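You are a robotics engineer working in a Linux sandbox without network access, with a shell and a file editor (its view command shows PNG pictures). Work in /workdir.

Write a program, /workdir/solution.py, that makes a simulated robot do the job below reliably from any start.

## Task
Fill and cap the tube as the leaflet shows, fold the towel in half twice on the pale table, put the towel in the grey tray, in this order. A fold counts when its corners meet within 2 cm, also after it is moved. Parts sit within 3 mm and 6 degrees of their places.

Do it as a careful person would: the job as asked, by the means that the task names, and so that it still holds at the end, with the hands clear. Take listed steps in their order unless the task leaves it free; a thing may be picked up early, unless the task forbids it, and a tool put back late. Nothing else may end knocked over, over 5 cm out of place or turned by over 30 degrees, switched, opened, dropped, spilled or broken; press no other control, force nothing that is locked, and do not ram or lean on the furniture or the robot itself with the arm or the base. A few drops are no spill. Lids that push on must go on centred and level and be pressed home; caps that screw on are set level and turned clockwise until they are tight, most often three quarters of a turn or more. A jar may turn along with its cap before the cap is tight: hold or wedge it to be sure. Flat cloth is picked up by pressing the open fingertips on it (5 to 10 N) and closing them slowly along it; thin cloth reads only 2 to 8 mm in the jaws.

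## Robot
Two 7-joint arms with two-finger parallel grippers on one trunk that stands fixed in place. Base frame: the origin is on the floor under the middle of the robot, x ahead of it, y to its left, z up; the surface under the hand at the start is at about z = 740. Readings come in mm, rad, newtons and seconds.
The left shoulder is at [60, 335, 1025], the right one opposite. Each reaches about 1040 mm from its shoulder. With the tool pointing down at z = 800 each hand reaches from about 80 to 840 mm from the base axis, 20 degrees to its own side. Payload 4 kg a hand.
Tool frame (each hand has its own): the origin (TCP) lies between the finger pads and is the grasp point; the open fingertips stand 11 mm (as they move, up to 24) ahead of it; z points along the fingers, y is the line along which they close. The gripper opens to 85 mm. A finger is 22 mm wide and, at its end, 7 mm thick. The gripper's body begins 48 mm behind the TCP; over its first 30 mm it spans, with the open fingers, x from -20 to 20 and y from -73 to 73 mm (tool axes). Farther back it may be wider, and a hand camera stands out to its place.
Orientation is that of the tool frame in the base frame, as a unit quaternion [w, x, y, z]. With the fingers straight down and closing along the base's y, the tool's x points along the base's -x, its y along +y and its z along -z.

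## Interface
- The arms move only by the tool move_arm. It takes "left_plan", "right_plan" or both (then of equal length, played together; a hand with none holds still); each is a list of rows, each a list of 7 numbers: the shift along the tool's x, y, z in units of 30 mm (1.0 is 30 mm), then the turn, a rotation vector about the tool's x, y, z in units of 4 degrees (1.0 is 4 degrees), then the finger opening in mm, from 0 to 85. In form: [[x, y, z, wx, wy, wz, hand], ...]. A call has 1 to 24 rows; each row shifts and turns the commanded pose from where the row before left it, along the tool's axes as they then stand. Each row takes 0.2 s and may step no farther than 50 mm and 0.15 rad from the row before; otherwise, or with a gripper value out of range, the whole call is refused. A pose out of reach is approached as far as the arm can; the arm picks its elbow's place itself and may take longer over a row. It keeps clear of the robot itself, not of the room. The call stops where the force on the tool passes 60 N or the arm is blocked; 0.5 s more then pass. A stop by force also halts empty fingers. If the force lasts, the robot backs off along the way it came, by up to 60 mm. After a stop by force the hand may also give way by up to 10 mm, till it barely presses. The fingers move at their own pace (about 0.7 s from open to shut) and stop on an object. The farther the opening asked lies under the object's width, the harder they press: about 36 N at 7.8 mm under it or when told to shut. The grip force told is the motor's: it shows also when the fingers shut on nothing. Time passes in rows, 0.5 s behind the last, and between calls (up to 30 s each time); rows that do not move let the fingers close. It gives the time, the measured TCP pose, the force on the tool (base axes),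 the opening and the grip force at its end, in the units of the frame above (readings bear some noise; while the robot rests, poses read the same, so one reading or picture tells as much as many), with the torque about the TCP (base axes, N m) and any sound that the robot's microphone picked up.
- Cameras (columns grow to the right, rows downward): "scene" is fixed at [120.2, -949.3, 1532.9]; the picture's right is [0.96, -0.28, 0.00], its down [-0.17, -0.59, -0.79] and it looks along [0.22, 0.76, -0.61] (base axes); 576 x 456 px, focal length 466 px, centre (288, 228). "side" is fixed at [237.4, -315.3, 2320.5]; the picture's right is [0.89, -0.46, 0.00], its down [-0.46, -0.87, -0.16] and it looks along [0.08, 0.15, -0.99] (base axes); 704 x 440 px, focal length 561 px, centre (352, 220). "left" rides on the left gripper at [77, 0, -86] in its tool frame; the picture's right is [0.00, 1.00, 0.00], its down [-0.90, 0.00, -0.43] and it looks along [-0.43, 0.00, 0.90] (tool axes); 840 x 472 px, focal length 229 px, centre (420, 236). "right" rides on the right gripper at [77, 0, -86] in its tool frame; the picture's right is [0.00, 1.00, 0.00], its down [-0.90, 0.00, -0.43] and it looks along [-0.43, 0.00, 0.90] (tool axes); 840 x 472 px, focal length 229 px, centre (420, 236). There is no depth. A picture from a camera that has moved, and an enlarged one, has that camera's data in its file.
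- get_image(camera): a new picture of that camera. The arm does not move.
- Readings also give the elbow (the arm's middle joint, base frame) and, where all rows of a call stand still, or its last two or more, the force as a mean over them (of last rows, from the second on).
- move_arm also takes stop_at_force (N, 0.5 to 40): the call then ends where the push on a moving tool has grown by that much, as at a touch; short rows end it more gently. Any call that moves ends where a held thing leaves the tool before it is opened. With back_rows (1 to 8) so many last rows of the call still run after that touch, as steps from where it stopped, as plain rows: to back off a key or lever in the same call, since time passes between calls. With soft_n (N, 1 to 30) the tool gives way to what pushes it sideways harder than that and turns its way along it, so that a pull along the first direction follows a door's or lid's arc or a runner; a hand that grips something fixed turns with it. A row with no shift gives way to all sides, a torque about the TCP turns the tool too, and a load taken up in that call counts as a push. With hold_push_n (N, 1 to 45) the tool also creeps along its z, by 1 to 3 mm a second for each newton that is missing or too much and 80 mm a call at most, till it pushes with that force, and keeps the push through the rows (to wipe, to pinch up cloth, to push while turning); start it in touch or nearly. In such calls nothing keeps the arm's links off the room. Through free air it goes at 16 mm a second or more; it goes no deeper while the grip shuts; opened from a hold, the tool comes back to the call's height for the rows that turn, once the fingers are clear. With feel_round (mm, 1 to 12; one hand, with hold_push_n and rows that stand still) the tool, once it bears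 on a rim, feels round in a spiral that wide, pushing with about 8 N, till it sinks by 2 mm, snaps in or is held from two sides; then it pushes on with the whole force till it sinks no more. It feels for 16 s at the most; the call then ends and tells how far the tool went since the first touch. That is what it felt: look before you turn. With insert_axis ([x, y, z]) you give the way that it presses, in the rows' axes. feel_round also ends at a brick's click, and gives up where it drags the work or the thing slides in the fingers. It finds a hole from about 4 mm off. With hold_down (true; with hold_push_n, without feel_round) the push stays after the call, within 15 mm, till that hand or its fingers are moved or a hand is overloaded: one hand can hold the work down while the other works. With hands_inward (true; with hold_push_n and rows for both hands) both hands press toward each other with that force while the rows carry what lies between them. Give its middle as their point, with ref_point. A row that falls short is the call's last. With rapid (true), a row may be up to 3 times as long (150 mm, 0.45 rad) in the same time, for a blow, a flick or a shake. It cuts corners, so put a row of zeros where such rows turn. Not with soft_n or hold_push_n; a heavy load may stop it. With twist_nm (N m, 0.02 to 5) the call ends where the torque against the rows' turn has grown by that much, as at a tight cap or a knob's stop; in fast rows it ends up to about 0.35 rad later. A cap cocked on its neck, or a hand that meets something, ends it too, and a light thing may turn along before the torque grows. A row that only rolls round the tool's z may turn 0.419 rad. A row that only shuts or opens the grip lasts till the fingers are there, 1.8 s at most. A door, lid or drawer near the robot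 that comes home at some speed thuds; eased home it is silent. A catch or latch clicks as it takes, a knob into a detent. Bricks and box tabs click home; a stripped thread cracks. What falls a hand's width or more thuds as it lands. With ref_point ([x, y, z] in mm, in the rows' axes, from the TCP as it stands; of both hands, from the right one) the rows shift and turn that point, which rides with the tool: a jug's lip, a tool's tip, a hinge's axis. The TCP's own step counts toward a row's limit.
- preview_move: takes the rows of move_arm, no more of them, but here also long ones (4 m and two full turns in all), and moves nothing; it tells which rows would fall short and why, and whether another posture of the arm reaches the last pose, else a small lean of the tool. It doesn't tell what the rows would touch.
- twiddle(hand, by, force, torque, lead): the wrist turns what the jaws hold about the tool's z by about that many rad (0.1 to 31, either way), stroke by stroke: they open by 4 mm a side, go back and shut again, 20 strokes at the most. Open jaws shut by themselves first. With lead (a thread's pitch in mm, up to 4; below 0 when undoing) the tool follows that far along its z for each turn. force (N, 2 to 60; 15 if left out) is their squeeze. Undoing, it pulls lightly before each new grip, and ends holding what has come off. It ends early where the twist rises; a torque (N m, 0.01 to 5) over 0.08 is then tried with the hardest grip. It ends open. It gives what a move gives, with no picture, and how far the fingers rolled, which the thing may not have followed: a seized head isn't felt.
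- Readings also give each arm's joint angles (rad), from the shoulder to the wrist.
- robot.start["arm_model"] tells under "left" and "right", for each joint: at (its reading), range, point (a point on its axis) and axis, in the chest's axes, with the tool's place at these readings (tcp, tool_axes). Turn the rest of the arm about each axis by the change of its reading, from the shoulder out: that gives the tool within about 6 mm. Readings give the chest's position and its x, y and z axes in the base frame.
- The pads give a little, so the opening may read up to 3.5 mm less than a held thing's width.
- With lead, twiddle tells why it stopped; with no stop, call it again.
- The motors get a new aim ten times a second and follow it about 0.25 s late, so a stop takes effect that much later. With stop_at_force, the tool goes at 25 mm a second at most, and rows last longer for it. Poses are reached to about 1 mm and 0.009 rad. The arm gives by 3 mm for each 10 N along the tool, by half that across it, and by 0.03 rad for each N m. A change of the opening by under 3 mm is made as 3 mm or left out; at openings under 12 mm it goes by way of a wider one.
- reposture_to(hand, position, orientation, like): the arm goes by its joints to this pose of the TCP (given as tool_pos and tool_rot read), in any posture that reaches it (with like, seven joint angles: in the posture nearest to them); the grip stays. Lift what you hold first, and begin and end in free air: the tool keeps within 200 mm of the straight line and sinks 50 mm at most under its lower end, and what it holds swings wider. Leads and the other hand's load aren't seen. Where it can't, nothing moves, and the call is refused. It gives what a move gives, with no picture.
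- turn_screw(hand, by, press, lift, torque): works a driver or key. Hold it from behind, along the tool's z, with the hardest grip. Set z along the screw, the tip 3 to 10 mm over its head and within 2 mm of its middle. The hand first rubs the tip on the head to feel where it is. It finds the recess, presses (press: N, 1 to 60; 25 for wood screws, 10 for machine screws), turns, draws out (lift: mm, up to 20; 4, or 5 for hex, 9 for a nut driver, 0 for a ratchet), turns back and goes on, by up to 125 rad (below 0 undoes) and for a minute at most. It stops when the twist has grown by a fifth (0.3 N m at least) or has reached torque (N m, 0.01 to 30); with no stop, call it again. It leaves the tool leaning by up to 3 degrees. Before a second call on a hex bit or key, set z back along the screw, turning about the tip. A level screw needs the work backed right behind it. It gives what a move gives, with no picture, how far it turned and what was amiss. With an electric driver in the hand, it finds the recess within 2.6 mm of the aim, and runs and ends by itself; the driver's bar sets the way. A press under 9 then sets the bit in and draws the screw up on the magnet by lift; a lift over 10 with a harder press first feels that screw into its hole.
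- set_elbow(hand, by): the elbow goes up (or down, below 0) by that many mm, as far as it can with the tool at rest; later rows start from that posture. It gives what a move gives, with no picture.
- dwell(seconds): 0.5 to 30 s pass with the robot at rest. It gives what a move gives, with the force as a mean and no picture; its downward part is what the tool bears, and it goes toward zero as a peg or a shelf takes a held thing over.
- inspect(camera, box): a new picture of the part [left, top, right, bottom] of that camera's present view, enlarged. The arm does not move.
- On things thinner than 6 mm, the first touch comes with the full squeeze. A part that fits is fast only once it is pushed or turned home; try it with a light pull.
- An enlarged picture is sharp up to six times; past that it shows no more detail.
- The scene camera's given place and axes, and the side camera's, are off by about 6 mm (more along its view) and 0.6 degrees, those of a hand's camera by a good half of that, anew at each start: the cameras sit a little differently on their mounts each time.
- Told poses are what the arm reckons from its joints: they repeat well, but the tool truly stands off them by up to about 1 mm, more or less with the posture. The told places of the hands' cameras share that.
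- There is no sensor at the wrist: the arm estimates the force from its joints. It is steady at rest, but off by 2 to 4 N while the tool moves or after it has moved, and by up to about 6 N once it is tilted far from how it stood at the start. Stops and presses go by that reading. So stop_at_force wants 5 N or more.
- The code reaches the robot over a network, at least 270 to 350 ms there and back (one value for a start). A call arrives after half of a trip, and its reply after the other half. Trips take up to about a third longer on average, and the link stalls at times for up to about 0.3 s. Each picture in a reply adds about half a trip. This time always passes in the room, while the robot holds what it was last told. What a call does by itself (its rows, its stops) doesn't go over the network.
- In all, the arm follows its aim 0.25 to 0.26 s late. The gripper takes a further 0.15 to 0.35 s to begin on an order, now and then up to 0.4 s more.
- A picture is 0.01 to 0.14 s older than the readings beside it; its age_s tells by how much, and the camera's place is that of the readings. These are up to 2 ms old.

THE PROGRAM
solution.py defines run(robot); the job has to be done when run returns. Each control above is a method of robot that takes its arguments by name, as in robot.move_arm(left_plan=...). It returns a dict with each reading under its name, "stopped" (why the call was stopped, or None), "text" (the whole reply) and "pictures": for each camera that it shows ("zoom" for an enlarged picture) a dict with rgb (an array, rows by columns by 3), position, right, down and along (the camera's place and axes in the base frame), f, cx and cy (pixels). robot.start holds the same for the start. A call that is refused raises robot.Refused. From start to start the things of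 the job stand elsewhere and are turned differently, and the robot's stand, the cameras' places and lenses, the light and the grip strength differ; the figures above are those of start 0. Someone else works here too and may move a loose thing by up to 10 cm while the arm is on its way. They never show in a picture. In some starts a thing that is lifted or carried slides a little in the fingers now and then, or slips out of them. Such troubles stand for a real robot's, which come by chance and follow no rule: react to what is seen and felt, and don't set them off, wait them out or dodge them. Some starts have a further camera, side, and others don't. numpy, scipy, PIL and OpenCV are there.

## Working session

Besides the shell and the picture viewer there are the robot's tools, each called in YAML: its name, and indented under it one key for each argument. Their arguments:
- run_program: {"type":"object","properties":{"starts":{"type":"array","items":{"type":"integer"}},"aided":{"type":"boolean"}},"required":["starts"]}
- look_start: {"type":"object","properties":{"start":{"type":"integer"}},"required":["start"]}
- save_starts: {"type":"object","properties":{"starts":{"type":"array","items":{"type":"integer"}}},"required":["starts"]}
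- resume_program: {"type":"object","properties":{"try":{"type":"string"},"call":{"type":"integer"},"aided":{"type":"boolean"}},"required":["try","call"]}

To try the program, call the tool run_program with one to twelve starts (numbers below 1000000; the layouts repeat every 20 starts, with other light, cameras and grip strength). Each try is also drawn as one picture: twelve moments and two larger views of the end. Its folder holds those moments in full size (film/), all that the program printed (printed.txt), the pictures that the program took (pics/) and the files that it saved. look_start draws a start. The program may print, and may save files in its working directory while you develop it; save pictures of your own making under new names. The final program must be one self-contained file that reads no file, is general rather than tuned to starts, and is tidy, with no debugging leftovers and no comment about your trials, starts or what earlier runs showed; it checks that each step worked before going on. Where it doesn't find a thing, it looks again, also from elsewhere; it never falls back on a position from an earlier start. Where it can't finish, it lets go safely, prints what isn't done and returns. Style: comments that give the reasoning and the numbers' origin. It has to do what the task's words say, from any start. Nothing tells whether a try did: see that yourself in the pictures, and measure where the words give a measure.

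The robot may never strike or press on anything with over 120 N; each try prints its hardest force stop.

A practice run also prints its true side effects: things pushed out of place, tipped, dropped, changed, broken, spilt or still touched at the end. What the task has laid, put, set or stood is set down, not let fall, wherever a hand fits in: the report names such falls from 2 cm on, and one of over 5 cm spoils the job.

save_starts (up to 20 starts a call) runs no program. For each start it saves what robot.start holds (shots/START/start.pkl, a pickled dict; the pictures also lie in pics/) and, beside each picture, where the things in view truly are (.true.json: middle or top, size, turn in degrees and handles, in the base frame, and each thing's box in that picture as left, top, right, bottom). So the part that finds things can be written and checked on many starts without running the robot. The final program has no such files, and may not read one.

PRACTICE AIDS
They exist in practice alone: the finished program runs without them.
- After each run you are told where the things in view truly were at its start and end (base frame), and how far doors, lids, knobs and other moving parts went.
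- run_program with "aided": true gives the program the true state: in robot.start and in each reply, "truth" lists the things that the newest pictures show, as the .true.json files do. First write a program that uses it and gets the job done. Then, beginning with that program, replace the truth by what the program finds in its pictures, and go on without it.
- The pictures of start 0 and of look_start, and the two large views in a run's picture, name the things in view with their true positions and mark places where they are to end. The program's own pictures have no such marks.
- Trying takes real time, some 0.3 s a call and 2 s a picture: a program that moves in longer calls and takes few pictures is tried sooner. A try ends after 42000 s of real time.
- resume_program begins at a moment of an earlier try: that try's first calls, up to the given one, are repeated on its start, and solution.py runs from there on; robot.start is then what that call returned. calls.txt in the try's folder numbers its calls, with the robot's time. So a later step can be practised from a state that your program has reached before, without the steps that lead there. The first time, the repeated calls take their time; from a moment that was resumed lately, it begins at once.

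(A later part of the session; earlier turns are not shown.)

```bash
cd /workdir && cat src/g_towel.py
```

```text
# ---------------------------------------------------------------- folding the towel

LONG, SHORT = 452.0, 276.0  # the towel's sides
LAYER = 5.0  # how much higher each layer of cloth lies
LEFT, AHEAD = np.array([0.0, 1.0]), np.array([1.0, 0.0])
INSET = 15.0  # from the side edge to the middle of a finger that pinches a corner
BITE = 35.0  # how much cloth a pinch draws up between the pads
SPRING = 31.0  # how far from the fingers the edge lies once that loop has fallen flat again
PARKED = {"left": (400, 260, 1070), "right": (420, -450, 1070)}


class Amiss(Exception):
    """The towel does not lie or hang as the next step needs it."""


def tips_at(xy, height, yaw, lean=(0, 0)):
    """The pose that has the shut fingertips, where the cloth leaves them, so high over the table."""
    pose = Pose(at(xy, TABLE + height), yaw, lean)
    return pose.but(by=-finger_reach(4) * pose.axes[:, 2])


def nearest_yaw(yaw, near):
    return yaw + 180 * round((near - yaw) / 180)


class TowelJob:
    def __init__(self, arms, board, tube):
        self.arms, self.board, self.tube = arms, board, tube
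        self.tray = self.leaflet = None
        self.far, self.left = None, 0  # the x and y of the far left corner of the place for folding

    # -- looking

    def hover(self, hand, spot, z, yaw):
        """Takes a hand over a spot and looks."""
        here = self.arms.pose(hand)
        self.go({hand: [here.but(z=max(here.p[2], min(z, 960))), Pose(at(spot, z), yaw)]})
        self.arms.raise_elbow(hand)
        return self.arms.look(hand)

    def locate_tray(self, yaw):
        for spot in ([self.tray.centre] if self.tray else []) + [(430, -470), (430, -370), (430, -570)]:
            view = self.hover("right", spot, 1070, yaw)
            tray = find_tray(view)
            if tray and length(tray.centre - spot) > 60:
                view = self.hover("right", tray.centre, 1070, yaw)
                tray = find_tray(view)
            if tray:
                self.tray = tray
                return view
        raise Failed("the tray was not found")

    def survey(self):
        """Finds the tray, and by it how the right camera sits, then the room for folding."""
        self.park("left", 90)
        sightings = [(self.locate_tray(yaw), np.c_[self.tray.corners, [TRAY_RIM] * 4]) for yaw in (-20, -200, -110)]
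        self.arms.mount["right"] = camera_mount(sightings)
        self.tray = find_tray(sightings[-1][0]) or self.tray
        note('mount', self.arms.mount["right"], self.tray.centre, self.tray.half, heading(self.tray.axes[0]))
        for spot in ((470, -160), (540, -130), (400, -200)):
            view = self.hover("right", spot, 1080, -90)
            self.leaflet = rising_line(view, view.blue, 530, 800, 0.04)
            if self.leaflet:
                break
        else:
            raise Failed("the leaflet behind the towel was not found")
        # The hand is 146 mm wide, and its fingers stay 23 mm inside the towel's edge.
        self.left = min(self.board.corners[:, 1].min() - 15, self.tube.foot[1] - 125, 130)
        foot, normal = self.leaflet
        self.far = min(555, *((foot @ normal - y * normal[1]) / normal[0] - 50 for y in (self.left, self.left - 280)))
        note('lane', self.far, self.left, foot, normal)

    def clearance(self, pose):
        """Between the hand, its fingers open, and the leaflet, tube, tray and board."""
        points = pose.to_base(HAND_SHAPE)
        z = points[:, 2]
        foot, normal = self.leaflet
        return min(0.85 * ((foot - points[:, :2]) @ normal + 0.6 * (z - TABLE)).min(),  # it leans back by 31 degrees
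                   np.maximum(np.linalg.norm(points[:, :2] - self.tube.foot[:2], axis=1) - Cap.RADIUS, z - 960).min() - 10,
                   np.maximum(self.tray.distance(points), z - TRAY_RIM).min(),
                   np.maximum(self.board.distance(points), z - BOARD - 4).min() + 10)

    # -- moving

    def go(self, ways, step=45.0):
        if not self.arms.move(ways, step):
            note('@SHORT', self.arms.now["stopped"])
            raise Amiss(self.arms.now["stopped"] or "a pose was out of reach")

    def both(self, way, step=45.0):
        self.go(dict(zip(HANDS, map(list, zip(*way)))), step)

    def rest(self):
        """Lets what hangs from the hands stop swinging."""
        self.arms.now = self.arms.robot.dwell(seconds=1.5)

    def span(self):
        return length(np.subtract(*(self.arms.pose(hand).to_base([0, 0, finger_reach(4)]) for hand in HANDS)))

    def park(self, hand, yaw):
        """The left hand comes out from under the other arm first, then rises over the tube."""
        here = self.arms.pose(hand)
        out = here.but(p=(here.p[0], max(here.p[1], self.left - 30)), z=max(here.p[2], 880), lean=(0, 0))
        self.go({hand: [out, out.but(z=max(here.p[2], 1040)), Pose(PARKED[hand], yaw)]})
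        self.arms.raise_elbow(hand)

    def reach_over(self, grips, opening):
        """One hand after the other comes to stand over its grip."""
        for hand in sorted(grips, reverse=True):
            self.arms.opening[hand] = opening
            here, over = self.arms.pose(hand), grips[hand].but(z=860)
            way = [here.but(z=max(here.p[2], 860))]
            if here.p[1] > self.left + 30:  # it passes over the tube, then under the other arm
                way.append(over.but(p=(over.p[0], max(over.p[1], self.left - 20)), z=max(here.p[2] - 30, 860)))
            self.go({hand: [*way, over]})

    def pinch(self, grips, opening, layers=1, push=6):
        """Presses the open fingertips on the cloth and closes them slowly along it."""
        touch = finger_reach(opening) - finger_reach(4) + 3 * layers + 1
        self.arms.opening.update({hand: opening for hand in grips})
        self.go({hand: [grip.but(by=(0, 0, touch + above)) for above in (30, 8, 0)] for hand, grip in grips.items()}, 30)
        steps = [*np.arange(opening, 11, -12), 0]
        for _ in range(3):  # the call may end before the fingers are shut
            self.arms.fingers(list(grips), steps, hold_push_n=push)
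            widest = max(grips, key=self.arms.width)
            if self.arms.width(widest) < 13 or self.arms.now[widest + "_gripper_force"] > 15:
                break
            steps = [step for step in steps if step < self.arms.width(widest) - 3]
        for hand in grips:  # cloth gives way under a first squeeze, which may then stay at 10 N
            for _ in range(3):
                if self.arms.now[hand + "_gripper_force"] > 22 or self.arms.width(hand) < 1.2:
                    break
                self.arms.fingers([hand], [self.arms.width(hand) + 4, 0])
        note('@pinched', *grips)
        self.arms.move({hand: self.arms.pose(hand).but(by=(0, 0, 35)) for hand in grips}, 20)
        if layers > 1: note('@lifted', *grips)
        return all(self.arms.width(hand) > 1.2 for hand in grips)

    def let_go(self, hands, opening=40):
        self.arms.fingers(hands, [opening])
        self.go({hand: self.arms.pose(hand).but(by=(0, 0, 80)) for hand in hands}, 25)

    # -- taking hold

    def tip_grip(self, hand, tip, near_yaw):
        """The fingers come down on either side of a tip and gather it between them."""
        low, high = (5, 290) if hand == "left" else (-290, -5)
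        grips = [(tips_at(tip.p + depth * tip.inward, 0, yaw), abs(askew) / 10 + depth / 10 + abs(yaw - near_yaw) / 90)
                 for depth in (25, 35, 45) for askew in (0, -15, 15, -30, 30)
                 for yaw in heading(tip.inward) + askew + 180 * np.arange(-2, 3) if low <= yaw <= high]
        able = [(pose, cost + strain(hand, pose) + max(0, 25 - self.clearance(pose)) / 5) for pose, cost in grips
                if self.clearance(pose) > 6 and strain(hand, pose) < 3]
        return min(able, key=lambda pair: pair[1], default=[None])[0]

    def take_tip(self, hand, tips, near_yaw):
        """Takes the first of these tips that the hand can get at."""
        tip = next((tip for tip in tips if self.tip_grip(hand, tip, near_yaw)), None)
        for _ in range(4):
            grip = tip and self.tip_grip(hand, tip, near_yaw)
            if not grip:
                break
            self.reach_over({hand: grip}, 70)
            expected, tip = tip, Outline(self.arms.look(hand), CLOTH + 4).tip_near(tip.p, 40)
            grip = tip and self.tip_grip(hand, tip, grip.yaw)
            note('tip', tip)
            if grip and length(tip.p - expected.p) < 20 and self.pinch({hand: grip}, 70):
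                return
        raise Amiss("a tip of the towel could not be taken")

    @staticmethod
    def hem_grip(tip, edge, near_yaw, run=INSET, lean=0):
        """One finger stands 10 mm outside the given edge, so far from its corner, the other on
        the cloth. The hand may lean away from the corner."""
        point, along = tip.p + run * tip.edges[edge], tip.edges[edge]
        if run > 60:  # farther off, the edge may have curved away
            point, along = tip.sides[edge][run], unit(tip.sides[edge][run + 10] - tip.sides[edge][run - 30])
        inward = left_of(along) * (-1 if edge else 1)
        return tips_at(point + (BITE - 22.5) * inward, 0, nearest_yaw(heading(along), near_yaw), -lean * along)

    def take_corners(self, corners):
        """corners gives each hand a tip, the edge to pinch it by and about the wrist's yaw."""
        for _ in range(3):
            self.reach_over({hand: self.hem_grip(*corner) for hand, corner in corners.items()}, 45)
            for hand, (tip, edge, yaw) in corners.items():
                seen = Outline(self.arms.look(hand), CLOTH, tip.p).tip_near(tip.p, 30)
                note('corner', hand, seen)
                if seen is None or abs(seen.angle - 90) > 40:
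                    raise Amiss("a corner is not where it was")
                corners[hand] = seen, edge, yaw
            grips = {hand: self.hem_grip(*corner) for hand, corner in corners.items()}
            if min(map(self.clearance, grips.values())) < 3:
                raise Amiss("there is no room for the hand at a corner")
            if self.pinch(grips, 45):
                return
            self.let_go(list(grips), 45)
        raise Amiss("a corner of the towel could not be taken")

    # -- spreading

    def overlook(self, z, next_yaw):
        """The towel's outline from above, with the left hand out of the way."""
        self.park("left", next_yaw)
        return Outline(self.hover("right", (self.far - 110, self.left - 180), 1060, -90), z)

    def lay_tail(self, yaw):
        """Hung from a corner, the towel's lowest point is the opposite one. It is laid out as a
        tail to the left. Returns the tips at its end."""
        x, y = self.far - 170, self.left - 50
        here = self.arms.pose("right")
        self.go({"right": [here.but(z=max(here.p[2], 950)), Pose([x, y - 60, 1290], yaw, (20, 15)), Pose([x, y, 1310], yaw, (20, 20))]}, 35)
        self.rest()
        self.go({"right": [Pose([x, y - 90, 1260], yaw, (15, 12)), Pose([x, y - 380, 1020], yaw)]}, 35)
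        outline = Outline(self.hover("left", (x + 20, y - 70), 1030, 150), CLOTH + 4)
        end = max(outline.points[:, 1].max() - 60, y - 190)  # a shorter tail did not hang from a corner
        return sorted((tip for tip in outline.tips if tip.p[1] > end), key=lambda tip: -tip.p[1])

    def lay_flaps(self, yaw):
        """With the diagonal held, the other two corners hang down as flaps. They are laid out
        ahead, short of the tray."""
        left = self.left + 10
        right = np.clip(self.tray.corners[:, 1].max() + 70, left - 390, left - 310)

        def poses(x, height, lean=0):  # near its shoulder the right hand has to lean
            return tips_at((x, left), height, 90), tips_at((x, right), height, yaw, (lean, 0))

        self.both([poses(self.far - 150, 290), poses(self.far - 10, 330)], 35)
        self.rest()
        note('@diagonal', left - right)
        self.both([poses(self.far, 300), poses(self.far - 110, 220), poses(self.far - 230, 85, -20), poses(self.far - 265, 45, -25)], 30)

    def flap_grips(self, outline):
        """For both hands: on the corner of the right flap, and on its long hem where that lies single."""
        for tip in sorted(outline.tips, key=lambda tip: -tip.p[0]):
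            if tip.clean and tip.p[1] < self.left - 170 and 75 < heading(tip.edges[0]) < 145:
                corner = self.hem_grip(tip, 0, -270)
                for run in range(min(tip.runs[0] - 35, 200), 149, -10):
                    # The camera is between the hands; each degree of lean makes 2 mm of room for it.
                    grip = self.hem_grip(tip, 0, 90, run, (206 - run) / 2)
                    if min(self.clearance(corner), self.clearance(grip)) > 6 and strain("left", grip) < 3:
                        return {"left": grip, "right": corner}
        return None

    def lay_sheet(self):
        """Nothing lay across the held stretch of hem, so the short hem hangs straight under the
        right hand. The rest gathers under the left one."""
        span, near = self.span(), self.far - SHORT + 10
        aside = max(0, 191 - span) / 2

        def poses(x, height, lean=0):
            return [tips_at((x, self.left - 90), height, 90, (lean, -aside)),
                    tips_at((x, self.left - 90 - span), height, -270, (lean, 0))]

        self.both([poses(near + 170, 250), poses(near + 130, 420)], 35)
        self.rest()
        note('@long', span)
        self.both([poses(near + 40, 330, -10), poses(near - 30, 275, -20), poses(near + 70, 232, -10),
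                   poses(near + 235, 50), poses(near + 255, 14, -15)], 28)
        self.let_go(HANDS)

    @staticmethod
    def short_hem(outline):
        """What take_corners needs for the short hem at the towel's right end, or None. A pleat in it
        does no harm, as the hands will draw it out."""
        rightmost = outline.points[:, 1].min()
        ends = [tip for tip in outline.tips if tip.p[1] < rightmost + 70 and abs(tip.angle - 90) < 30 and tip.inward[1] > 0]
        for a in ends:
            for b in ends:
                along = unit(b.p - a.p)
                if SHORT - 70 < b.p[0] - a.p[0] < SHORT + 20 and min(along @ a.edges[0], -along @ b.edges[1]) > 0.75:
                    return {"left": (a, 0, 180), "right": (b, 1, -180)}
        return None

    def spread(self):
        """From any heap to both hands on the corners of a short hem. Returns the way that its
        outside faces once the hands are side by side."""
        outline = self.overlook(CLOTH + 7, 120)
        middle = outline.points.mean(axis=0)
        self.take_tip("right", sorted(outline.tips, key=lambda tip: -length(tip.p - middle)), -70)
        # A flap may come to hang over the diagonal, or behind the other one. Turning the wrist
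        # changes how the towel falls.
        for tail_yaw, flap_yaw in TURNS:
            self.take_tip("left", self.lay_tail(tail_yaw), 90)
            self.lay_flaps(flap_yaw)
            self.let_go(["left"], 50)
            outline = Outline(self.hover("left", (self.far - 150, self.left - 100), 1030, 150))
            note('@flaps', tail_yaw, *[t for t in outline.tips if t.p[0] > 380])
            if self.flap_grips(outline):
                break
            self.park("left", 120)
        else:
            raise Amiss("no flap came to lie open")
        self.let_go(["right"], 50)
        grips = self.flap_grips(self.overlook(CLOTH, 120))
        if not grips:
            raise Amiss("the flap has closed up")
        self.reach_over(grips, 45)
        if not self.pinch(grips, 45):
            raise Amiss("the long hem could not be taken")
        self.lay_sheet()
        self.take_hem()

    def take_hem(self):
        outline = self.overlook(CLOTH, 180)
        note('@sheet', *[t for t in outline.tips if t.p[1] < self.left - 220])
        corners = self.short_hem(outline)
        if not corners:
            raise Amiss("the short hem did not come to lie open")
        self.take_corners(corners)

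    # -- folding

    def first_fold(self):
        """Lifts the held hem till the towel hangs free, lays half of it out from the lower hem
        on, and brings the held hem back onto that. `out` is the way that both then face."""
        half, free, span = LONG / 2, LONG - BITE + 5, SHORT - 2 * INSET  # free is what hangs from the fingertips
        out = -AHEAD
        landing = np.array([self.far - half - 5, self.left - 170])
        across = LEFT

        def poses(back, height, lean=(0, 0)):
            return [tips_at(landing - back * out + side * span / 2 * across, height, heading(across) + turned, lean)
                    for side, turned in ((1, 0), (-1, -360))]

        # The hands swing round to stand side by side while the towel comes off the table.
        here = [self.arms.pose(hand) for hand in HANDS]
        middle, way = (here[0].p + here[1].p)[:2] / 2, heading(here[0].p - here[1].p) % 360
        goal = landing - 80 * out
        self.both([[tips_at(middle + share * (goal - middle) + side * span / 2 * toward(yaw), 120 + 260 * share, yaw + turned)
                    for side, turned in ((1, 0), (-1, -360))]
                   for share in (0, 0.2, 0.4, 0.6, 0.8, 1) for yaw in [way + share * (90 - way)]], 30)
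        hang = 6 * out
        self.both([poses(-30, free + 16, hang)], 25)
        self.rest()
        note('@hanging')
        # A hem that comes straight down tucks itself under. So it glides in, and is dragged a little.
        self.both([poses(0, free, hang), poses(60, free - 18, hang), poses(half + 30, half - 28)], 22)
        # Cloth hangs straight down, so it is laid without a pull on a slope of 45 degrees. On any
        # higher way the fold would roll along, and the surplus would end up as a pleat.
        for height in (70, 26):
            ends = []
            for hand, side in zip(HANDS, (1, -1)):
                spot = landing + side * SHORT / 2 * across
                tip = Outline(self.arms.look(hand), CLOTH, spot).tip_near(spot, 70)
                note('@landed', hand, tip)
                if tip is None:
                    raise Amiss("the lower hem did not land flat")
                ends.append(tip.p)
            landing, across = np.mean(ends, axis=0), unit(ends[0] - ends[1])
            out = left_of(across)
            self.both([poses(half - 5, half - 35), poses(height + 26, height)] if height == 70 else
                      [poses(SPRING + 22, height + 10), poses(SPRING, height)], 15)
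        note('@down')
        self.let_go(HANDS, 50)
        note('@FOLD1')
        if DEV:
            for hand in HANDS: self.arms.look(hand)

    def second_fold(self):
        """Takes both ends of the left edge over to the right one."""
        corners = self.overlook(CLOTH + LAYER, 30).corners
        note('corners', *corners)
        held, lying = corners[[1, 0]], corners[[2, 3]]  # near, far
        opening, bite, inset = MODE['open'], MODE['bite'], INSET + 3

        def poses(ends, back, height, lean=0):
            ahead = unit(ends[1] - ends[0])
            return [tips_at(end + side * inset * ahead + back * left_of(ahead), height, heading(ahead) + 90 * side - 90, lean * left_of(ahead))
                    for end, side in zip(ends, (1, -1))]

        grips = dict(zip(HANDS, poses(held, opening / 2 - bite, 0, -MODE['tilt'])))
        self.reach_over(grips, opening)
        if DEV:
            for hand in HANDS: self.arms.look(hand)
        if not self.pinch(grips, opening, 2, 8):
            raise Amiss("the edge could not be taken")
        free, half = SHORT - bite, SHORT / 2 - 13
        self.both([poses(held, -45, 45), poses(held, half - free + 5, free - half + 3)], 15)
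        for leg in range(2):
            for i, hand in enumerate(HANDS):
                tip = Outline(self.arms.look(hand), CLOTH + 7, lying[i]).tip_near(lying[i], 50)
                note('@lying', hand, tip)
                if tip is None:
                    raise Amiss("the lower edge is not where it was")
                lying[i] = tip.end
            self.both([poses(lying, half + 5, free - half), poses(lying, 95, 70)] if leg == 0 else
                      [poses(lying, MODE['back2'] + 22, MODE['drop2'] + 10), poses(lying, MODE['back2'], MODE['drop2'])], 15)
        note('@down')
        self.let_go(HANDS, 70)
        note('@FOLD2')

    def put_in_tray(self):
        """Takes the packet by one end, and lays it along the tray."""
        corners = self.overlook(CLOTH + 3 * LAYER, 180).corners
        note('corners', *corners)
        end, other = corners[[0, 3]].mean(axis=0), corners[[1, 2]].mean(axis=0)
        if MODE['near']:
            end, other = other, end
        inward, size = unit(other - end), length(other - end)
        self.locate_tray(-90)
        opening, bite = MODE['open3'], MODE['bite3']
        grip = tips_at(end + (bite - opening / 2) * inward + MODE['aside'] * LEFT, 0, nearest_yaw(heading(inward) + 90, -90), MODE['scoop'] * inward)
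        self.reach_over({"right": grip}, opening)
        if not self.pinch({"right": grip}, opening, 4, 10):
            raise Amiss("the folded towel could not be taken")
        way, free = self.tray.axes[0] * (-1 if MODE['near'] else 1), size - bite + 10
        self.go({"right": [tips_at(end + 110 * inward, 100, grip.yaw), tips_at(end + 150 * inward, free + 60, grip.yaw)]}, 20)
        note('@hanging')
        if DEV: self.arms.look('scene')

        def pose(along, height, lean=0):
            return tips_at(self.tray.centre + along * way + (MODE['aside'] + 20) * LEFT, height + 4, heading(self.tray.axes[0]) - 90, lean * way)

        start = 25 - size / 2
        self.go({"right": [pose(start + 40, free + 60), pose(start - 45, free + 30)]}, 25)
        self.rest()
        note('@over')
        self.go({"right": [pose(start - 30, free), pose(start + 25, free - 20), pose(start + free - 35, 55), pose(start + free - 5, MODE['drop3'])]}, 15)
        note('@down')
        self.arms.fingers(["right"], [25, 35, 45, 55])
        self.let_go(["right"], 75)
        note('@TRAY')
        if DEV:
            self.hover("right", self.tray.centre, 900, -90)

    def run(self):
        self.survey()
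        for _ in range(ROUNDS):
            try:
                self.spread()
                self.first_fold()
                break
            except Amiss as trouble:
                note('@AMISS', trouble)
                self.arms.fingers(HANDS, [60])
                self.arms.move({hand: self.arms.pose(hand).but(z=max(self.arms.pose(hand).p[2], 950)) for hand in HANDS})
        else:
            return
        self.second_fold()
        self.put_in_tray()
```

```bash
cd /workdir && cat src/a_geom.py src/b_view.py src/d_arms.py src/f_cloth.py
```

```text
"""Fills and caps the shuttle tube, folds the towel twice and lays it in the tray.

Lengths are in mm and angles in degrees, in the base frame unless said otherwise.
"""
from functools import cached_property

import cv2
import numpy as np
from scipy import ndimage
from scipy.optimize import least_squares
from scipy.spatial.transform import Rotation

HANDS = ("left", "right")
UP = np.array([0.0, 0.0, 1.0])
DOWN = np.diag([-1.0, 1.0, -1.0])  # tool axes with the fingers down, closing along y
TABLE = 740.0


class Failed(Exception):
    """A step that could not be done, even when tried again."""


class Dropped(Exception):
    """What a hand carried has left it."""


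# ---------------------------------------------------------------- geometry

def length(v):
    return float(np.linalg.norm(v))


def unit(v):
    return np.asarray(v, float) / max(length(v), 1e-9)


def heading(v):
    return float(np.degrees(np.arctan2(v[1], v[0])))


def toward(angle):
    return np.array([np.cos(np.radians(angle)), np.sin(np.radians(angle))])


def at(xy, z):
    return np.array([xy[0], xy[1], z], float)


def turn(vector):
    """The matrix of a rotation vector given in degrees."""
    return Rotation.from_rotvec(np.radians(vector)).as_matrix()


def angle_between(a, b):
    return float(np.degrees(np.arccos(np.clip(unit(a) @ unit(b), -1, 1))))


def swing(a, b):
    """The least rotation that takes direction a to direction b."""
    return turn(unit(np.cross(a, b)) * angle_between(a, b))


class Pose:
    """A tool pose. yaw turns the down-pointing hand about the vertical and is not wrapped,
    as the wrist has end stops. lean is level, and tells where the fingers point and how far."""

    def __init__(self, p, yaw, lean=(0, 0)):
        self.p, self.yaw, self.lean = np.array(p, float), float(yaw), np.array(lean, float)

    @classmethod
    def of(cls, p, axes, near_yaw):
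        lean = unit(axes[:2, 2]) * angle_between(axes[:, 2], -UP)
        yaw = heading(-(swing(axes[:, 2], -UP) @ axes)[:, 0])
        return cls(p, yaw + 360 * round((near_yaw - yaw) / 360), lean)

    @cached_property
    def axes(self):
        return turn([self.lean[1], -self.lean[0], 0]) @ turn([0, 0, self.yaw]) @ DOWN

    def but(self, p=None, z=None, by=(0, 0, 0), yaw=None, lean=None):
        q = self.p.copy()
        if p is not None:
            q[:len(p)] = p
        if z is not None:
            q[2] = z
        q[:len(by)] += by
        return Pose(q, self.yaw if yaw is None else yaw, self.lean if lean is None else lean)

    def mix(self, other, t):
        return Pose(self.p + t * (other.p - self.p), self.yaw + t * (other.yaw - self.yaw),
                    self.lean + t * (other.lean - self.lean))

    def to_base(self, points):
        return self.p + np.asarray(points) @ self.axes.T

    def to_tool(self, points):
        return (np.asarray(points) - self.p) @ self.axes


def finger_reach(opening):
    """How far the fingertips stand ahead of the TCP. They swing on 57 mm links, from the
    stated 11 mm when open to 24 mm when shut."""
    return 24 - 57 * (0.9956 - np.sqrt(1 - (opening / 114 - 0.094) ** 2))


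# ---------------------------------------------------------------- pictures

class View:
    """A picture with its camera. mount corrects the camera's told place (three shifts and
    three turns in its own axes)."""

    def __init__(self, picture, mount=np.zeros(6)):
        self.picture = picture
        self.rgb = np.asarray(picture["rgb"])
        self.f, self.centre = picture["f"], np.array([picture["cx"], picture["cy"]], float)
        self.remount(mount)

    def remount(self, mount):
        told = np.array([self.picture[k] for k in ("right", "down", "along")], float).T
        self.eye = np.array(self.picture["position"], float) + told @ mount[:3]
        self.axes = told @ turn(mount[3:])

    # Ratios of colours hardly change with shade or exposure. The added 8 grey levels keep
    # the grain of dark pixels out of them.
    @cached_property
    def logs(self):
        return np.log(cv2.GaussianBlur(self.rgb.astype(np.float32), (0, 0), 0.8) + 8)

    @cached_property
    def blue(self):
        """High on the cap, and higher on corks and clear plastic than on any wood."""
        return self.logs[..., 2] - self.logs[..., 0]

    @cached_property
    def yellow(self):
        """High on the shuttles' skirts alone."""
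        red, green, blue = np.moveaxis(self.logs, -1, 0)
        return green - blue - abs(green - red)

    @cached_property
    def is_yellow(self):
        return self.yellow > np.median(self.yellow) + 0.25

    @cached_property
    def clear(self):
        """Blue, but for the skirts and their mirror images in the tube's wall."""
        skirts = cv2.dilate(np.uint8(self.yellow > np.median(self.yellow) + 0.15), np.ones((5, 5)))
        return np.where(skirts, np.float32(np.nan), self.blue)

    @cached_property
    def green(self):
        """High on the band under each cork."""
        return self.logs[..., 1] - np.maximum(self.logs[..., 0], self.logs[..., 2])

    @cached_property
    def teal(self):
        """About 1 on the towel, and under 0.2 on wood, tray, wall and cap."""
        red, green, blue = np.moveaxis(self.logs, -1, 0)
        return np.minimum(green, blue) - red - 3 * np.maximum(0, blue - green - 0.1)

    def pixels(self, points):
        local = (np.asarray(points, float) - self.eye) @ self.axes
        return self.centre + self.f * local[..., :2] / np.maximum(local[..., 2:], 1e-3)

    def on_level(self, pixels, z):
        """Where the rays through these pixels meet the height z."""
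        flat = (np.asarray(pixels, float) - self.centre) / self.f
        rays = flat @ self.axes[:, :2].T + self.axes[:, 2]
        return self.eye + rays * (z - self.eye[2]) / rays[..., 2:]

    @staticmethod
    def read(image, pixels, outside=np.nan):
        grid = np.clip(pixels - 0.5, -9, 9999).astype(np.float32)
        return cv2.remap(image, grid[..., 0], grid[..., 1], cv2.INTER_LINEAR,
                         borderValue=(outside,) * 3)

    def plan(self, image, z, low, high, outside=np.nan):
        """The image as a map of the level z, 1 mm a cell; [i, j] lies at low + (i, j)."""
        x, y = np.meshgrid(np.arange(low[0], high[0]), np.arange(low[1], high[1]), indexing="ij")
        return self.read(image, self.pixels(np.stack([x, y, np.full(x.shape, z)], -1)), outside)


class Ring:
    """A circle that shows in one channel of a picture as a step down from its inside to its
    outside. Only the part within `arc` degrees of the direction `side` is used."""

    def __init__(self, view, channel, centre, axis, radius, side=UP, arc=180):
        self.view, self.channel = view, channel
        axis = unit(axis)
        side = side if arc < 180 else np.array([1, 0.3, 0])
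        first = unit(side - (side @ axis) * axis)
        angles = np.radians(np.linspace(-arc, arc, 72))[:, None]
        self.outward = np.cos(angles) * first + np.sin(angles) * np.cross(axis, first)
        self.points = centre + radius * self.outward

    def find_edges(self, reach):
        """Finds the steepest step up to `reach` mm off each point of the ring."""
        middle = self.view.pixels(self.points)
        along = np.gradient(middle, axis=0)
        normal = along[:, ::-1] * [1, -1] / (np.linalg.norm(along, axis=1, keepdims=True) + 1e-9)
        normal *= np.sign(((self.view.pixels(self.points + self.outward) - middle) * normal).sum())
        scale = self.view.f / ((self.points - self.view.eye) @ self.view.axes[:, 2])  # px per mm
        gap = max(0.8, 1 / scale.mean())
        offsets = np.linspace(-reach, reach, 41)
        inside, outside = (
            self.view.read(getattr(self.view, self.channel), middle[:, None]
                           + (offsets + shift)[None, :, None] * (scale[:, None] * normal)[:, None])
            for shift in (-gap, gap))
        steps = ndimage.uniform_filter1d(np.nan_to_num(inside - outside), 3, axis=0)
        best = steps.argmax(axis=1)
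        strength = np.where((best > 0) & (best < 40), steps.max(axis=1), 0)
        self.usable = strength > max(0.2 * np.median(strength), 0.01)
        self.found = middle + (offsets[best] * scale)[:, None] * normal
        self.normal = normal / scale[:, None]

    def misfit(self, ring):
        """How far (mm) the edges found for this ring lie from another one."""
        return ((ring.view.pixels(ring.points) - self.found) * self.normal).sum(axis=1)[self.usable]


def ring_votes(plan, radius, faint):
    """At each cell of a map, the share of a ring around it on which the map falls outward.
    Slopes above `faint` (per mm) all count alike, so a whole weak ring beats a crisp arc."""
    gx, gy = np.nan_to_num(np.gradient(cv2.GaussianBlur(plan, (0, 0), 1.5)))
    size = np.maximum(np.hypot(gx, gy), faint)
    x, y = np.mgrid[-50:51, -50:51]
    r = np.maximum(np.hypot(x, y), 1)
    band = abs(r - radius) < 1.5
    return -sum(cv2.filter2D(g / size, -1, (band * d / r / band.sum()).astype(np.float32))
                for g, d in ((gx, x), (gy, y)))


def line_votes(plan, radius, faint):
    """The same for a thin bright ring: the share of it that stands above the map 3 mm to
    either side. The edge of a solid thing earns nothing."""
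    def shifted(image, by):
        return cv2.warpAffine(image, np.float32([[1, 0, -by[1]], [0, 1, -by[0]]]), image.shape[::-1])

    plan = cv2.GaussianBlur(np.nan_to_num(plan, nan=9), (0, 0), 0.8)
    total = 0
    for angle in np.arange(0, 180, 7.5):
        out, along = toward(angle), toward(angle + 90)
        line = (plan + shifted(plan, 2 * along) + shifted(plan, -2 * along)) / 3
        crest = np.clip((line - np.maximum(shifted(line, 3 * out), shifted(line, -3 * out)) - 0.002) / faint, 0, 1)
        crest = np.maximum(shifted(crest, out), shifted(crest, -out))  # a millimetre of leeway
        total = total + shifted(crest, radius * out) + shifted(crest, -radius * out)
    return total / 48


def fit_rings(rings_of, guess, spread, reaches=(6, 3, 2)):
    """Fits the figures of a model, rings_of(figures), to the edges in its pictures. Each figure
    is held to its guess by its spread. Returns them and the share of the rings that was seen."""
    guess = np.array(guess, float)
    figures = guess.copy()
    for reach in reaches:
        seen = rings_of(figures)
        for ring in seen:
            ring.find_edges(reach)

        def misfit(trial):
            off = np.concatenate([a.misfit(b) for a, b in zip(seen, rings_of(trial))])
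            # The logarithm lets stray edges go; neighbouring points err alike, hence the third.
            soft = np.sign(off) * np.sqrt(np.log1p((off / (0.25 * reach)) ** 2))
            return np.concatenate([soft / 3, (trial - guess) / spread])

        figures = least_squares(misfit, figures, x_scale=spread, max_nfev=15).x
    shares = [np.sum(abs(a.misfit(b)) < 0.8) / len(a.points) for a, b in zip(seen, rings_of(figures))]
    return figures, np.array(shares)


# ---------------------------------------------------------------- arms

SHOULDER = {"left": np.array([60.0, 335, 1025]), "right": np.array([60.0, -335, 1025])}
WRIST, UPPER_ARM, FOREARM = 309.0, 421.0, 314.0  # from the arm model


# The hand in its own axes, as boxes: half-open fingers, linkage, body and wrist, the camera and
# the block opposite to it.
HAND_BOXES = np.array([[(-11, -36, -20), (11, 36, 20)], [(-20, -73, -85), (20, 73, -20)], [(-42, -42, -200), (42, 42, -85)],
                       [(-45, -45, -340), (45, 45, -200)], [(60, -22, -125), (112, 22, -82)], [(-56, -18, -115), (-28, 18, -82)]])
HAND_SHAPE = np.vstack([np.stack(np.meshgrid(*np.linspace(*box, 5).T), -1).reshape(-1, 3) for box in HAND_BOXES])


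def gap_between(a, b):
    """Between the hands at two poses."""
    def from_boxes(points):
        outside = np.maximum(HAND_BOXES[:, :1] - points, points - HAND_BOXES[:, 1:])
        return np.linalg.norm(np.maximum(outside, 0), axis=-1).min()

    return min(from_boxes(a.to_tool(b.to_base(HAND_SHAPE))), from_boxes(b.to_tool(a.to_base(HAND_SHAPE))))


def strain(hand, pose):
    """0 for a pose that the arm takes with ease. It grows as the elbow nears its fold stop (at
    241 mm from shoulder to wrist) or its full stretch, as the wrist nears its stop (at 120
    degrees), and as the upper arm nears the vertical, where the shoulder's joints wind up."""
    wrist = pose.p - WRIST * pose.axes[:, 2] - SHOULDER[hand]
    span = length(wrist)
    lift = np.arccos(np.clip((UPPER_ARM ** 2 + span ** 2 - FOREARM ** 2) / (2 * UPPER_ARM * span), -1, 1))
    upper_arm = np.arcsin(wrist[2] / span) + lift
    elbow = UPPER_ARM * at(np.cos(upper_arm) * unit(wrist[:2]), np.sin(upper_arm))
    bend = angle_between(wrist - elbow, pose.axes[:, 2])
    return (max(0, 275 - span) + max(0, span - 690) + max(0, np.degrees(upper_arm) - 85) + 3 * max(0, bend - 108)) / 10


class Arms:
    """The robot, moved by poses instead of rows."""

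    def __init__(self, robot):
        self.robot, self.now = robot, robot.start
        self.yaw = {hand: 0.0 for hand in HANDS}
        self.opening = {hand: 85.0 for hand in HANDS}
        self.mount = {hand: np.zeros(6) for hand in HANDS}

    def pose(self, hand):
        w, x, y, z = self.now[hand + "_tool_rot"]
        pose = Pose.of(self.now[hand + "_tool_pos"], Rotation.from_quat([x, y, z, w]).as_matrix(), self.yaw[hand])
        self.yaw[hand] = pose.yaw
        return pose

    def width(self, hand):
        return self.now[hand + "_grip_width"]

    def look(self, camera):
        return View(self.robot.get_image(camera=camera)["pictures"][camera], self.mount.get(camera, np.zeros(6)))

    def enlarge(self, hand, view, points, margin):
        """A closer look at the part of a hand's present view that holds these points."""
        around = np.array(points)[:, None] + margin * np.vstack([view.axes.T[:2], -view.axes.T[:2]])
        pixels = view.pixels(around.reshape(-1, 3))
        size = np.array(view.rgb.shape[1::-1])
        box = [*np.clip(pixels.min(axis=0), 0, size - 40), *np.clip(pixels.max(axis=0), 40, size)]
        return View(self.robot.inspect(camera=hand, box=[int(v) for v in box])["pictures"]["zoom"], self.mount[hand])

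    def play(self, rows, **options):
        """Runs rows for one or both hands; True if none was stopped."""
        count = len(next(iter(rows.values())))
        for first in range(0, count, 24):
            plans = {hand + "_plan": plan[first:first + 24] for hand, plan in rows.items()}
            self.now = self.robot.move_arm(**plans, **options)
            for hand in rows:
                self.pose(hand)
            if self.now["stopped"] or "out of reach" in self.now["text"]:
                return False
        return True

    def move(self, ways, step=45.0, **options):
        """Takes each hand in ways through its pose or list of poses, in step with the other,
        at `step` mm a row at most. True if they got there. Nothing moves if they would meet."""
        ways = {hand: way if isinstance(way, list) else [way] for hand, way in ways.items()}
        last = {hand: self.pose(hand) for hand in HANDS}
        least_gap = min(12, gap_between(*last.values()) - 2)
        rows = {hand: [] for hand in ways}
        for leg in range(max(map(len, ways.values()))):
            legs = {hand: (last[hand], way[min(leg, len(way) - 1)]) for hand, way in ways.items()}
            # A row may turn by 8.6 degrees.
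            count = int(max(max(length(b.p - a.p) / step, np.hypot(b.yaw - a.yaw, length(b.lean - a.lean)) / 7.5)
                            for a, b in legs.values())) + 1
            for i in range(1, count + 1):
                for hand, (start, end) in legs.items():
                    a, b = last[hand], start.mix(end, i / count)
                    twist = Rotation.from_matrix(a.axes.T @ b.axes).as_rotvec(degrees=True)
                    rows[hand].append([float(v) for v in (*a.to_tool(b.p) / 30, *twist / 4, self.opening[hand])])
                    last[hand] = b
                if gap_between(*last.values()) < least_gap:
                    note('GAP', last['left'].p, last['left'].yaw, last['right'].p, last['right'].yaw)
                    return False
        done = self.play(rows, **options)
        if done:
            self.yaw.update({hand: last[hand].yaw for hand in ways})
        return done

    def go(self, hand, way, step=45.0):
        """A move through free air, which has to succeed."""
        if not self.move({hand: way}, step):
            if "left the tool" in (self.now["stopped"] or ""):
                raise Dropped()
            raise Failed(f"the {hand} hand was stopped on its way")

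    def raise_elbow(self, hand):
        """Moves leave the elbow swung out a little more each time, in the end as far as the
        wall. Right above the line from shoulder to wrist it is out of everything's way."""
        pose = self.pose(hand)
        sideways = unit(np.cross(pose.p - WRIST * pose.axes[:, 2] - SHOULDER[hand], UP))
        if abs((self.now[hand + "_elbow"] - SHOULDER[hand]) @ sideways) > 70:
            self.now = self.robot.set_elbow(hand=hand, by=200)

    def settle(self, hand, pose):
        """Goes to a pose, then takes out the millimetre or two that a long move leaves."""
        for _ in range(3):
            self.go(hand, pose, 30)
            if length(self.pose(hand).p - pose.p) < 0.6:
                break

    def fingers(self, hands, openings, **options):
        for hand in hands:
            self.opening[hand] = openings[-1]
        return self.play({hand: [[0.0] * 6 + [float(o)] for o in openings] for hand in hands}, **options)


# ---------------------------------------------------------------- the towel in pictures

WORK_LOW, WORK_HIGH = np.array([100, -760]), np.array([800, 330])  # where the towel is looked for
CLOTH = TABLE + 3  # the middle of one layer


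def left_of(v):
    return np.array([-v[1], v[0]])


class Outline:
    """The towel's outline on the level z, anticlockwise, a point to each millimetre. Where the
    towel shows in pieces, it is the largest one, or the largest near a given spot."""

    def __init__(self, view, z=CLOTH, spot=None):
        # Seen at a glancing angle the cloth greys. Against wood (-0.4) it still shows then.
        plan = view.plan(view.teal, z, WORK_LOW, WORK_HIGH, 0)
        by_wood = (ndimage.maximum_filter(plan, 21) > 0.4) & (ndimage.minimum_filter(plan, 21) < -0.2)
        teal = plan > np.where(by_wood, 0.15, 0.3)
        teal = cv2.morphologyEx(np.uint8(teal), cv2.MORPH_CLOSE, np.ones((5, 5)))
        contours = cv2.findContours(teal, cv2.RETR_EXTERNAL, cv2.CHAIN_APPROX_NONE)[0]
        if spot is not None:
            contours = [c for c in contours if cv2.pointPolygonTest(c, (spot - WORK_LOW)[::-1], True) > -50]
        points = max(contours, key=cv2.contourArea, default=np.zeros((3, 1, 2)))[:, 0, ::-1] + WORK_LOW
        self.area = cv2.contourArea(np.float32(points), True)
        if self.area < 0:
            points, self.area = points[::-1], -self.area
        points = ndimage.gaussian_filter1d(np.float64(points), 1.5, axis=0, mode="wrap")
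        points = np.vstack([points, points[:1]])
        run = np.r_[0, np.cumsum(np.linalg.norm(np.diff(points, axis=0), axis=1))]
        self.points = np.column_stack([np.interp(np.arange(run[-1] + 0.01), run, c) for c in points.T])

    def angles(self, reach):
        """The inner angle at each point, between the points `reach` mm before and behind it."""
        a, b = (np.roll(self.points, shift, 0) - self.points for shift in (-reach, reach))
        return np.degrees(np.arctan2(a[:, 0] * b[:, 1] - a[:, 1] * b[:, 0], (a * b).sum(1))) % 360

    @cached_property
    def tips(self):
        sharp = (self.angles(15) + self.angles(40)) / 2
        found = np.flatnonzero((sharp == ndimage.minimum_filter1d(sharp, 41, mode="wrap")) & (sharp < 135))
        return [Tip(np.roll(self.points, -i, 0)) for i in found]

    @cached_property
    def corners(self):
        """Of a towel that lies square: far left, near left, near right and far right."""
        axes = Box(self.points).axes
        axes = axes if abs(axes[0, 0]) > abs(axes[0, 1]) else np.array([axes[1] * np.sign(axes[1, 0]), axes[0] * np.sign(axes[0, 1])])
        return np.array([self.points[np.argmax(self.points @ (np.array(way) @ axes))] for way in ((1, 1), (-1, 1), (-1, -1), (1, -1))])

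    def tip_near(self, spot, within=np.inf):
        near = [tip for tip in self.tips if length(tip.p - spot[:2]) < within]
        return min(near, key=lambda tip: length(tip.p - spot[:2]), default=None)


class Tip:
    """A point of the outline that juts out. edges are the ways in which the outline leaves it,
    the second one anticlockwise of the first, and runs tell how far it follows each of them."""

    def __init__(self, points):
        self.sides = points[:len(points) // 2], points[:len(points) // 2:-1]
        self.p, self.edges, self.runs, feet = points[0], [], [], []
        self.end = points[0]  # where the outline itself turns
        for side in self.sides:
            near = side[8:60] if len(side) > 20 else side
            edge = np.linalg.svd(near - near.mean(axis=0))[2][0]
            self.edges.append(edge * np.sign(edge @ (near[-1] - self.p)))
            feet.append(near.mean(axis=0))
            astray = abs((side - feet[-1]) @ left_of(edge)) > 3 + 0.06 * np.arange(len(side))
            self.runs.append(int(np.argmax(np.r_[astray[8:], True])) + 8)
        self.angle = (heading(self.edges[1]) - heading(self.edges[0])) % 360
        self.inward = toward(heading(self.edges[0]) + self.angle / 2)
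        # A corner that lies single and flat is square, and blur only rounds it a little.
        self.clean = 72 < self.angle < 112 and min(self.runs) > 55
        if self.clean:
            crossing = feet[0] + self.edges[0] * np.linalg.solve(np.transpose(self.edges), feet[1] - feet[0])[0]
            self.clean = length(crossing - self.p) < 9
            self.p = crossing if self.clean else self.p


TRAY_HALF, TRAY_RIM = np.array([160.0, 105.0]), TABLE + 30


def find_tray(view):
    """The dark grey rectangle of the tray's rim, or None. The robot's stand is grey too and
    may adjoin it in the picture, so a rectangle of the right size is placed first."""
    red, green, blue = np.moveaxis(view.plan(view.logs, TRAY_RIM, WORK_LOW, WORK_HIGH), -1, 0)
    teal = view.plan(view.teal, TRAY_RIM, WORK_LOW, WORK_HIGH) > 0.3
    wood = np.nanpercentile((blue - red)[160:600, 80:800], 25)  # over the table alone
    grey = np.float32((blue - red > wood + 0.25) & (blue - red < wood + 1.0) & (green > 3.2) & ~teal)
    cells = np.mgrid[-180:181:4, -180:181:4].transpose(1, 2, 0)
    best = 0, None, None
    for angle in range(-45, 46, 3):
        out = (abs(cells @ np.transpose([toward(angle), toward(angle + 90)])) - TRAY_HALF).max(axis=-1)
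        inside, around = (-30 < out) & (out < 0), (0 < out) & (out < 16)
        score = cv2.filter2D(grey[::4, ::4], -1, np.float32(inside / inside.sum() - around / around.sum()),
                             borderType=cv2.BORDER_CONSTANT)
        best = max(best, (score.max(), 4 * np.array(np.unravel_index(score.argmax(), score.shape)), angle), key=lambda b: b[0])
    if best[0] < 0.6:
        return None
    cells = np.argwhere(ndimage.binary_opening(grey, iterations=2))
    out = (abs((cells - best[1]) @ np.transpose([toward(best[2]), toward(best[2] + 90)])) - TRAY_HALF).max(axis=-1)
    return Box(cells[out < 9] + WORK_LOW)


def rising_line(view, channel, near, far, faint):
    """The straight line across the towel's place, between two values of x, beyond which a channel
    is higher than before it. Returns a point on it and its normal, or None if there is none."""
    low, high = np.array([near - 120, -260]), np.array([far + 120, 40])
    towel = ndimage.binary_dilation(view.plan(view.teal, TABLE, low, high) > 0.2, iterations=6)
    plan = np.where(towel, np.nan, view.plan(channel, TABLE, low, high))
    x, y = np.mgrid[near - 30:far + 30, low[1]:high[1]:3]
    best = 0.55, None
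    for slope in np.arange(-0.5, 0.51, 0.02):
        rows = plan[np.int32(x + slope * (y + 110)) - low[0], y - low[1]]
        before, beyond = (np.mean([np.roll(rows, side * d, 0) for d in (2, 4, 6, 9)], axis=0) for side in (1, -1))
        step = (beyond - before)[30:-30] / faint
        # The cap lets a whole faint line beat a bold stretch; the rest finds the line's middle.
        score = np.nansum(np.clip(step, -1, 1) + np.clip(step, 0, 4) / 20, axis=1) / np.maximum(np.isfinite(step).sum(axis=1), 50)
        if score.max() > best[0]:
            best = score.max(), (np.array([near + score.argmax(), -110.0]), unit([1, -slope]))
    return best[1]
```

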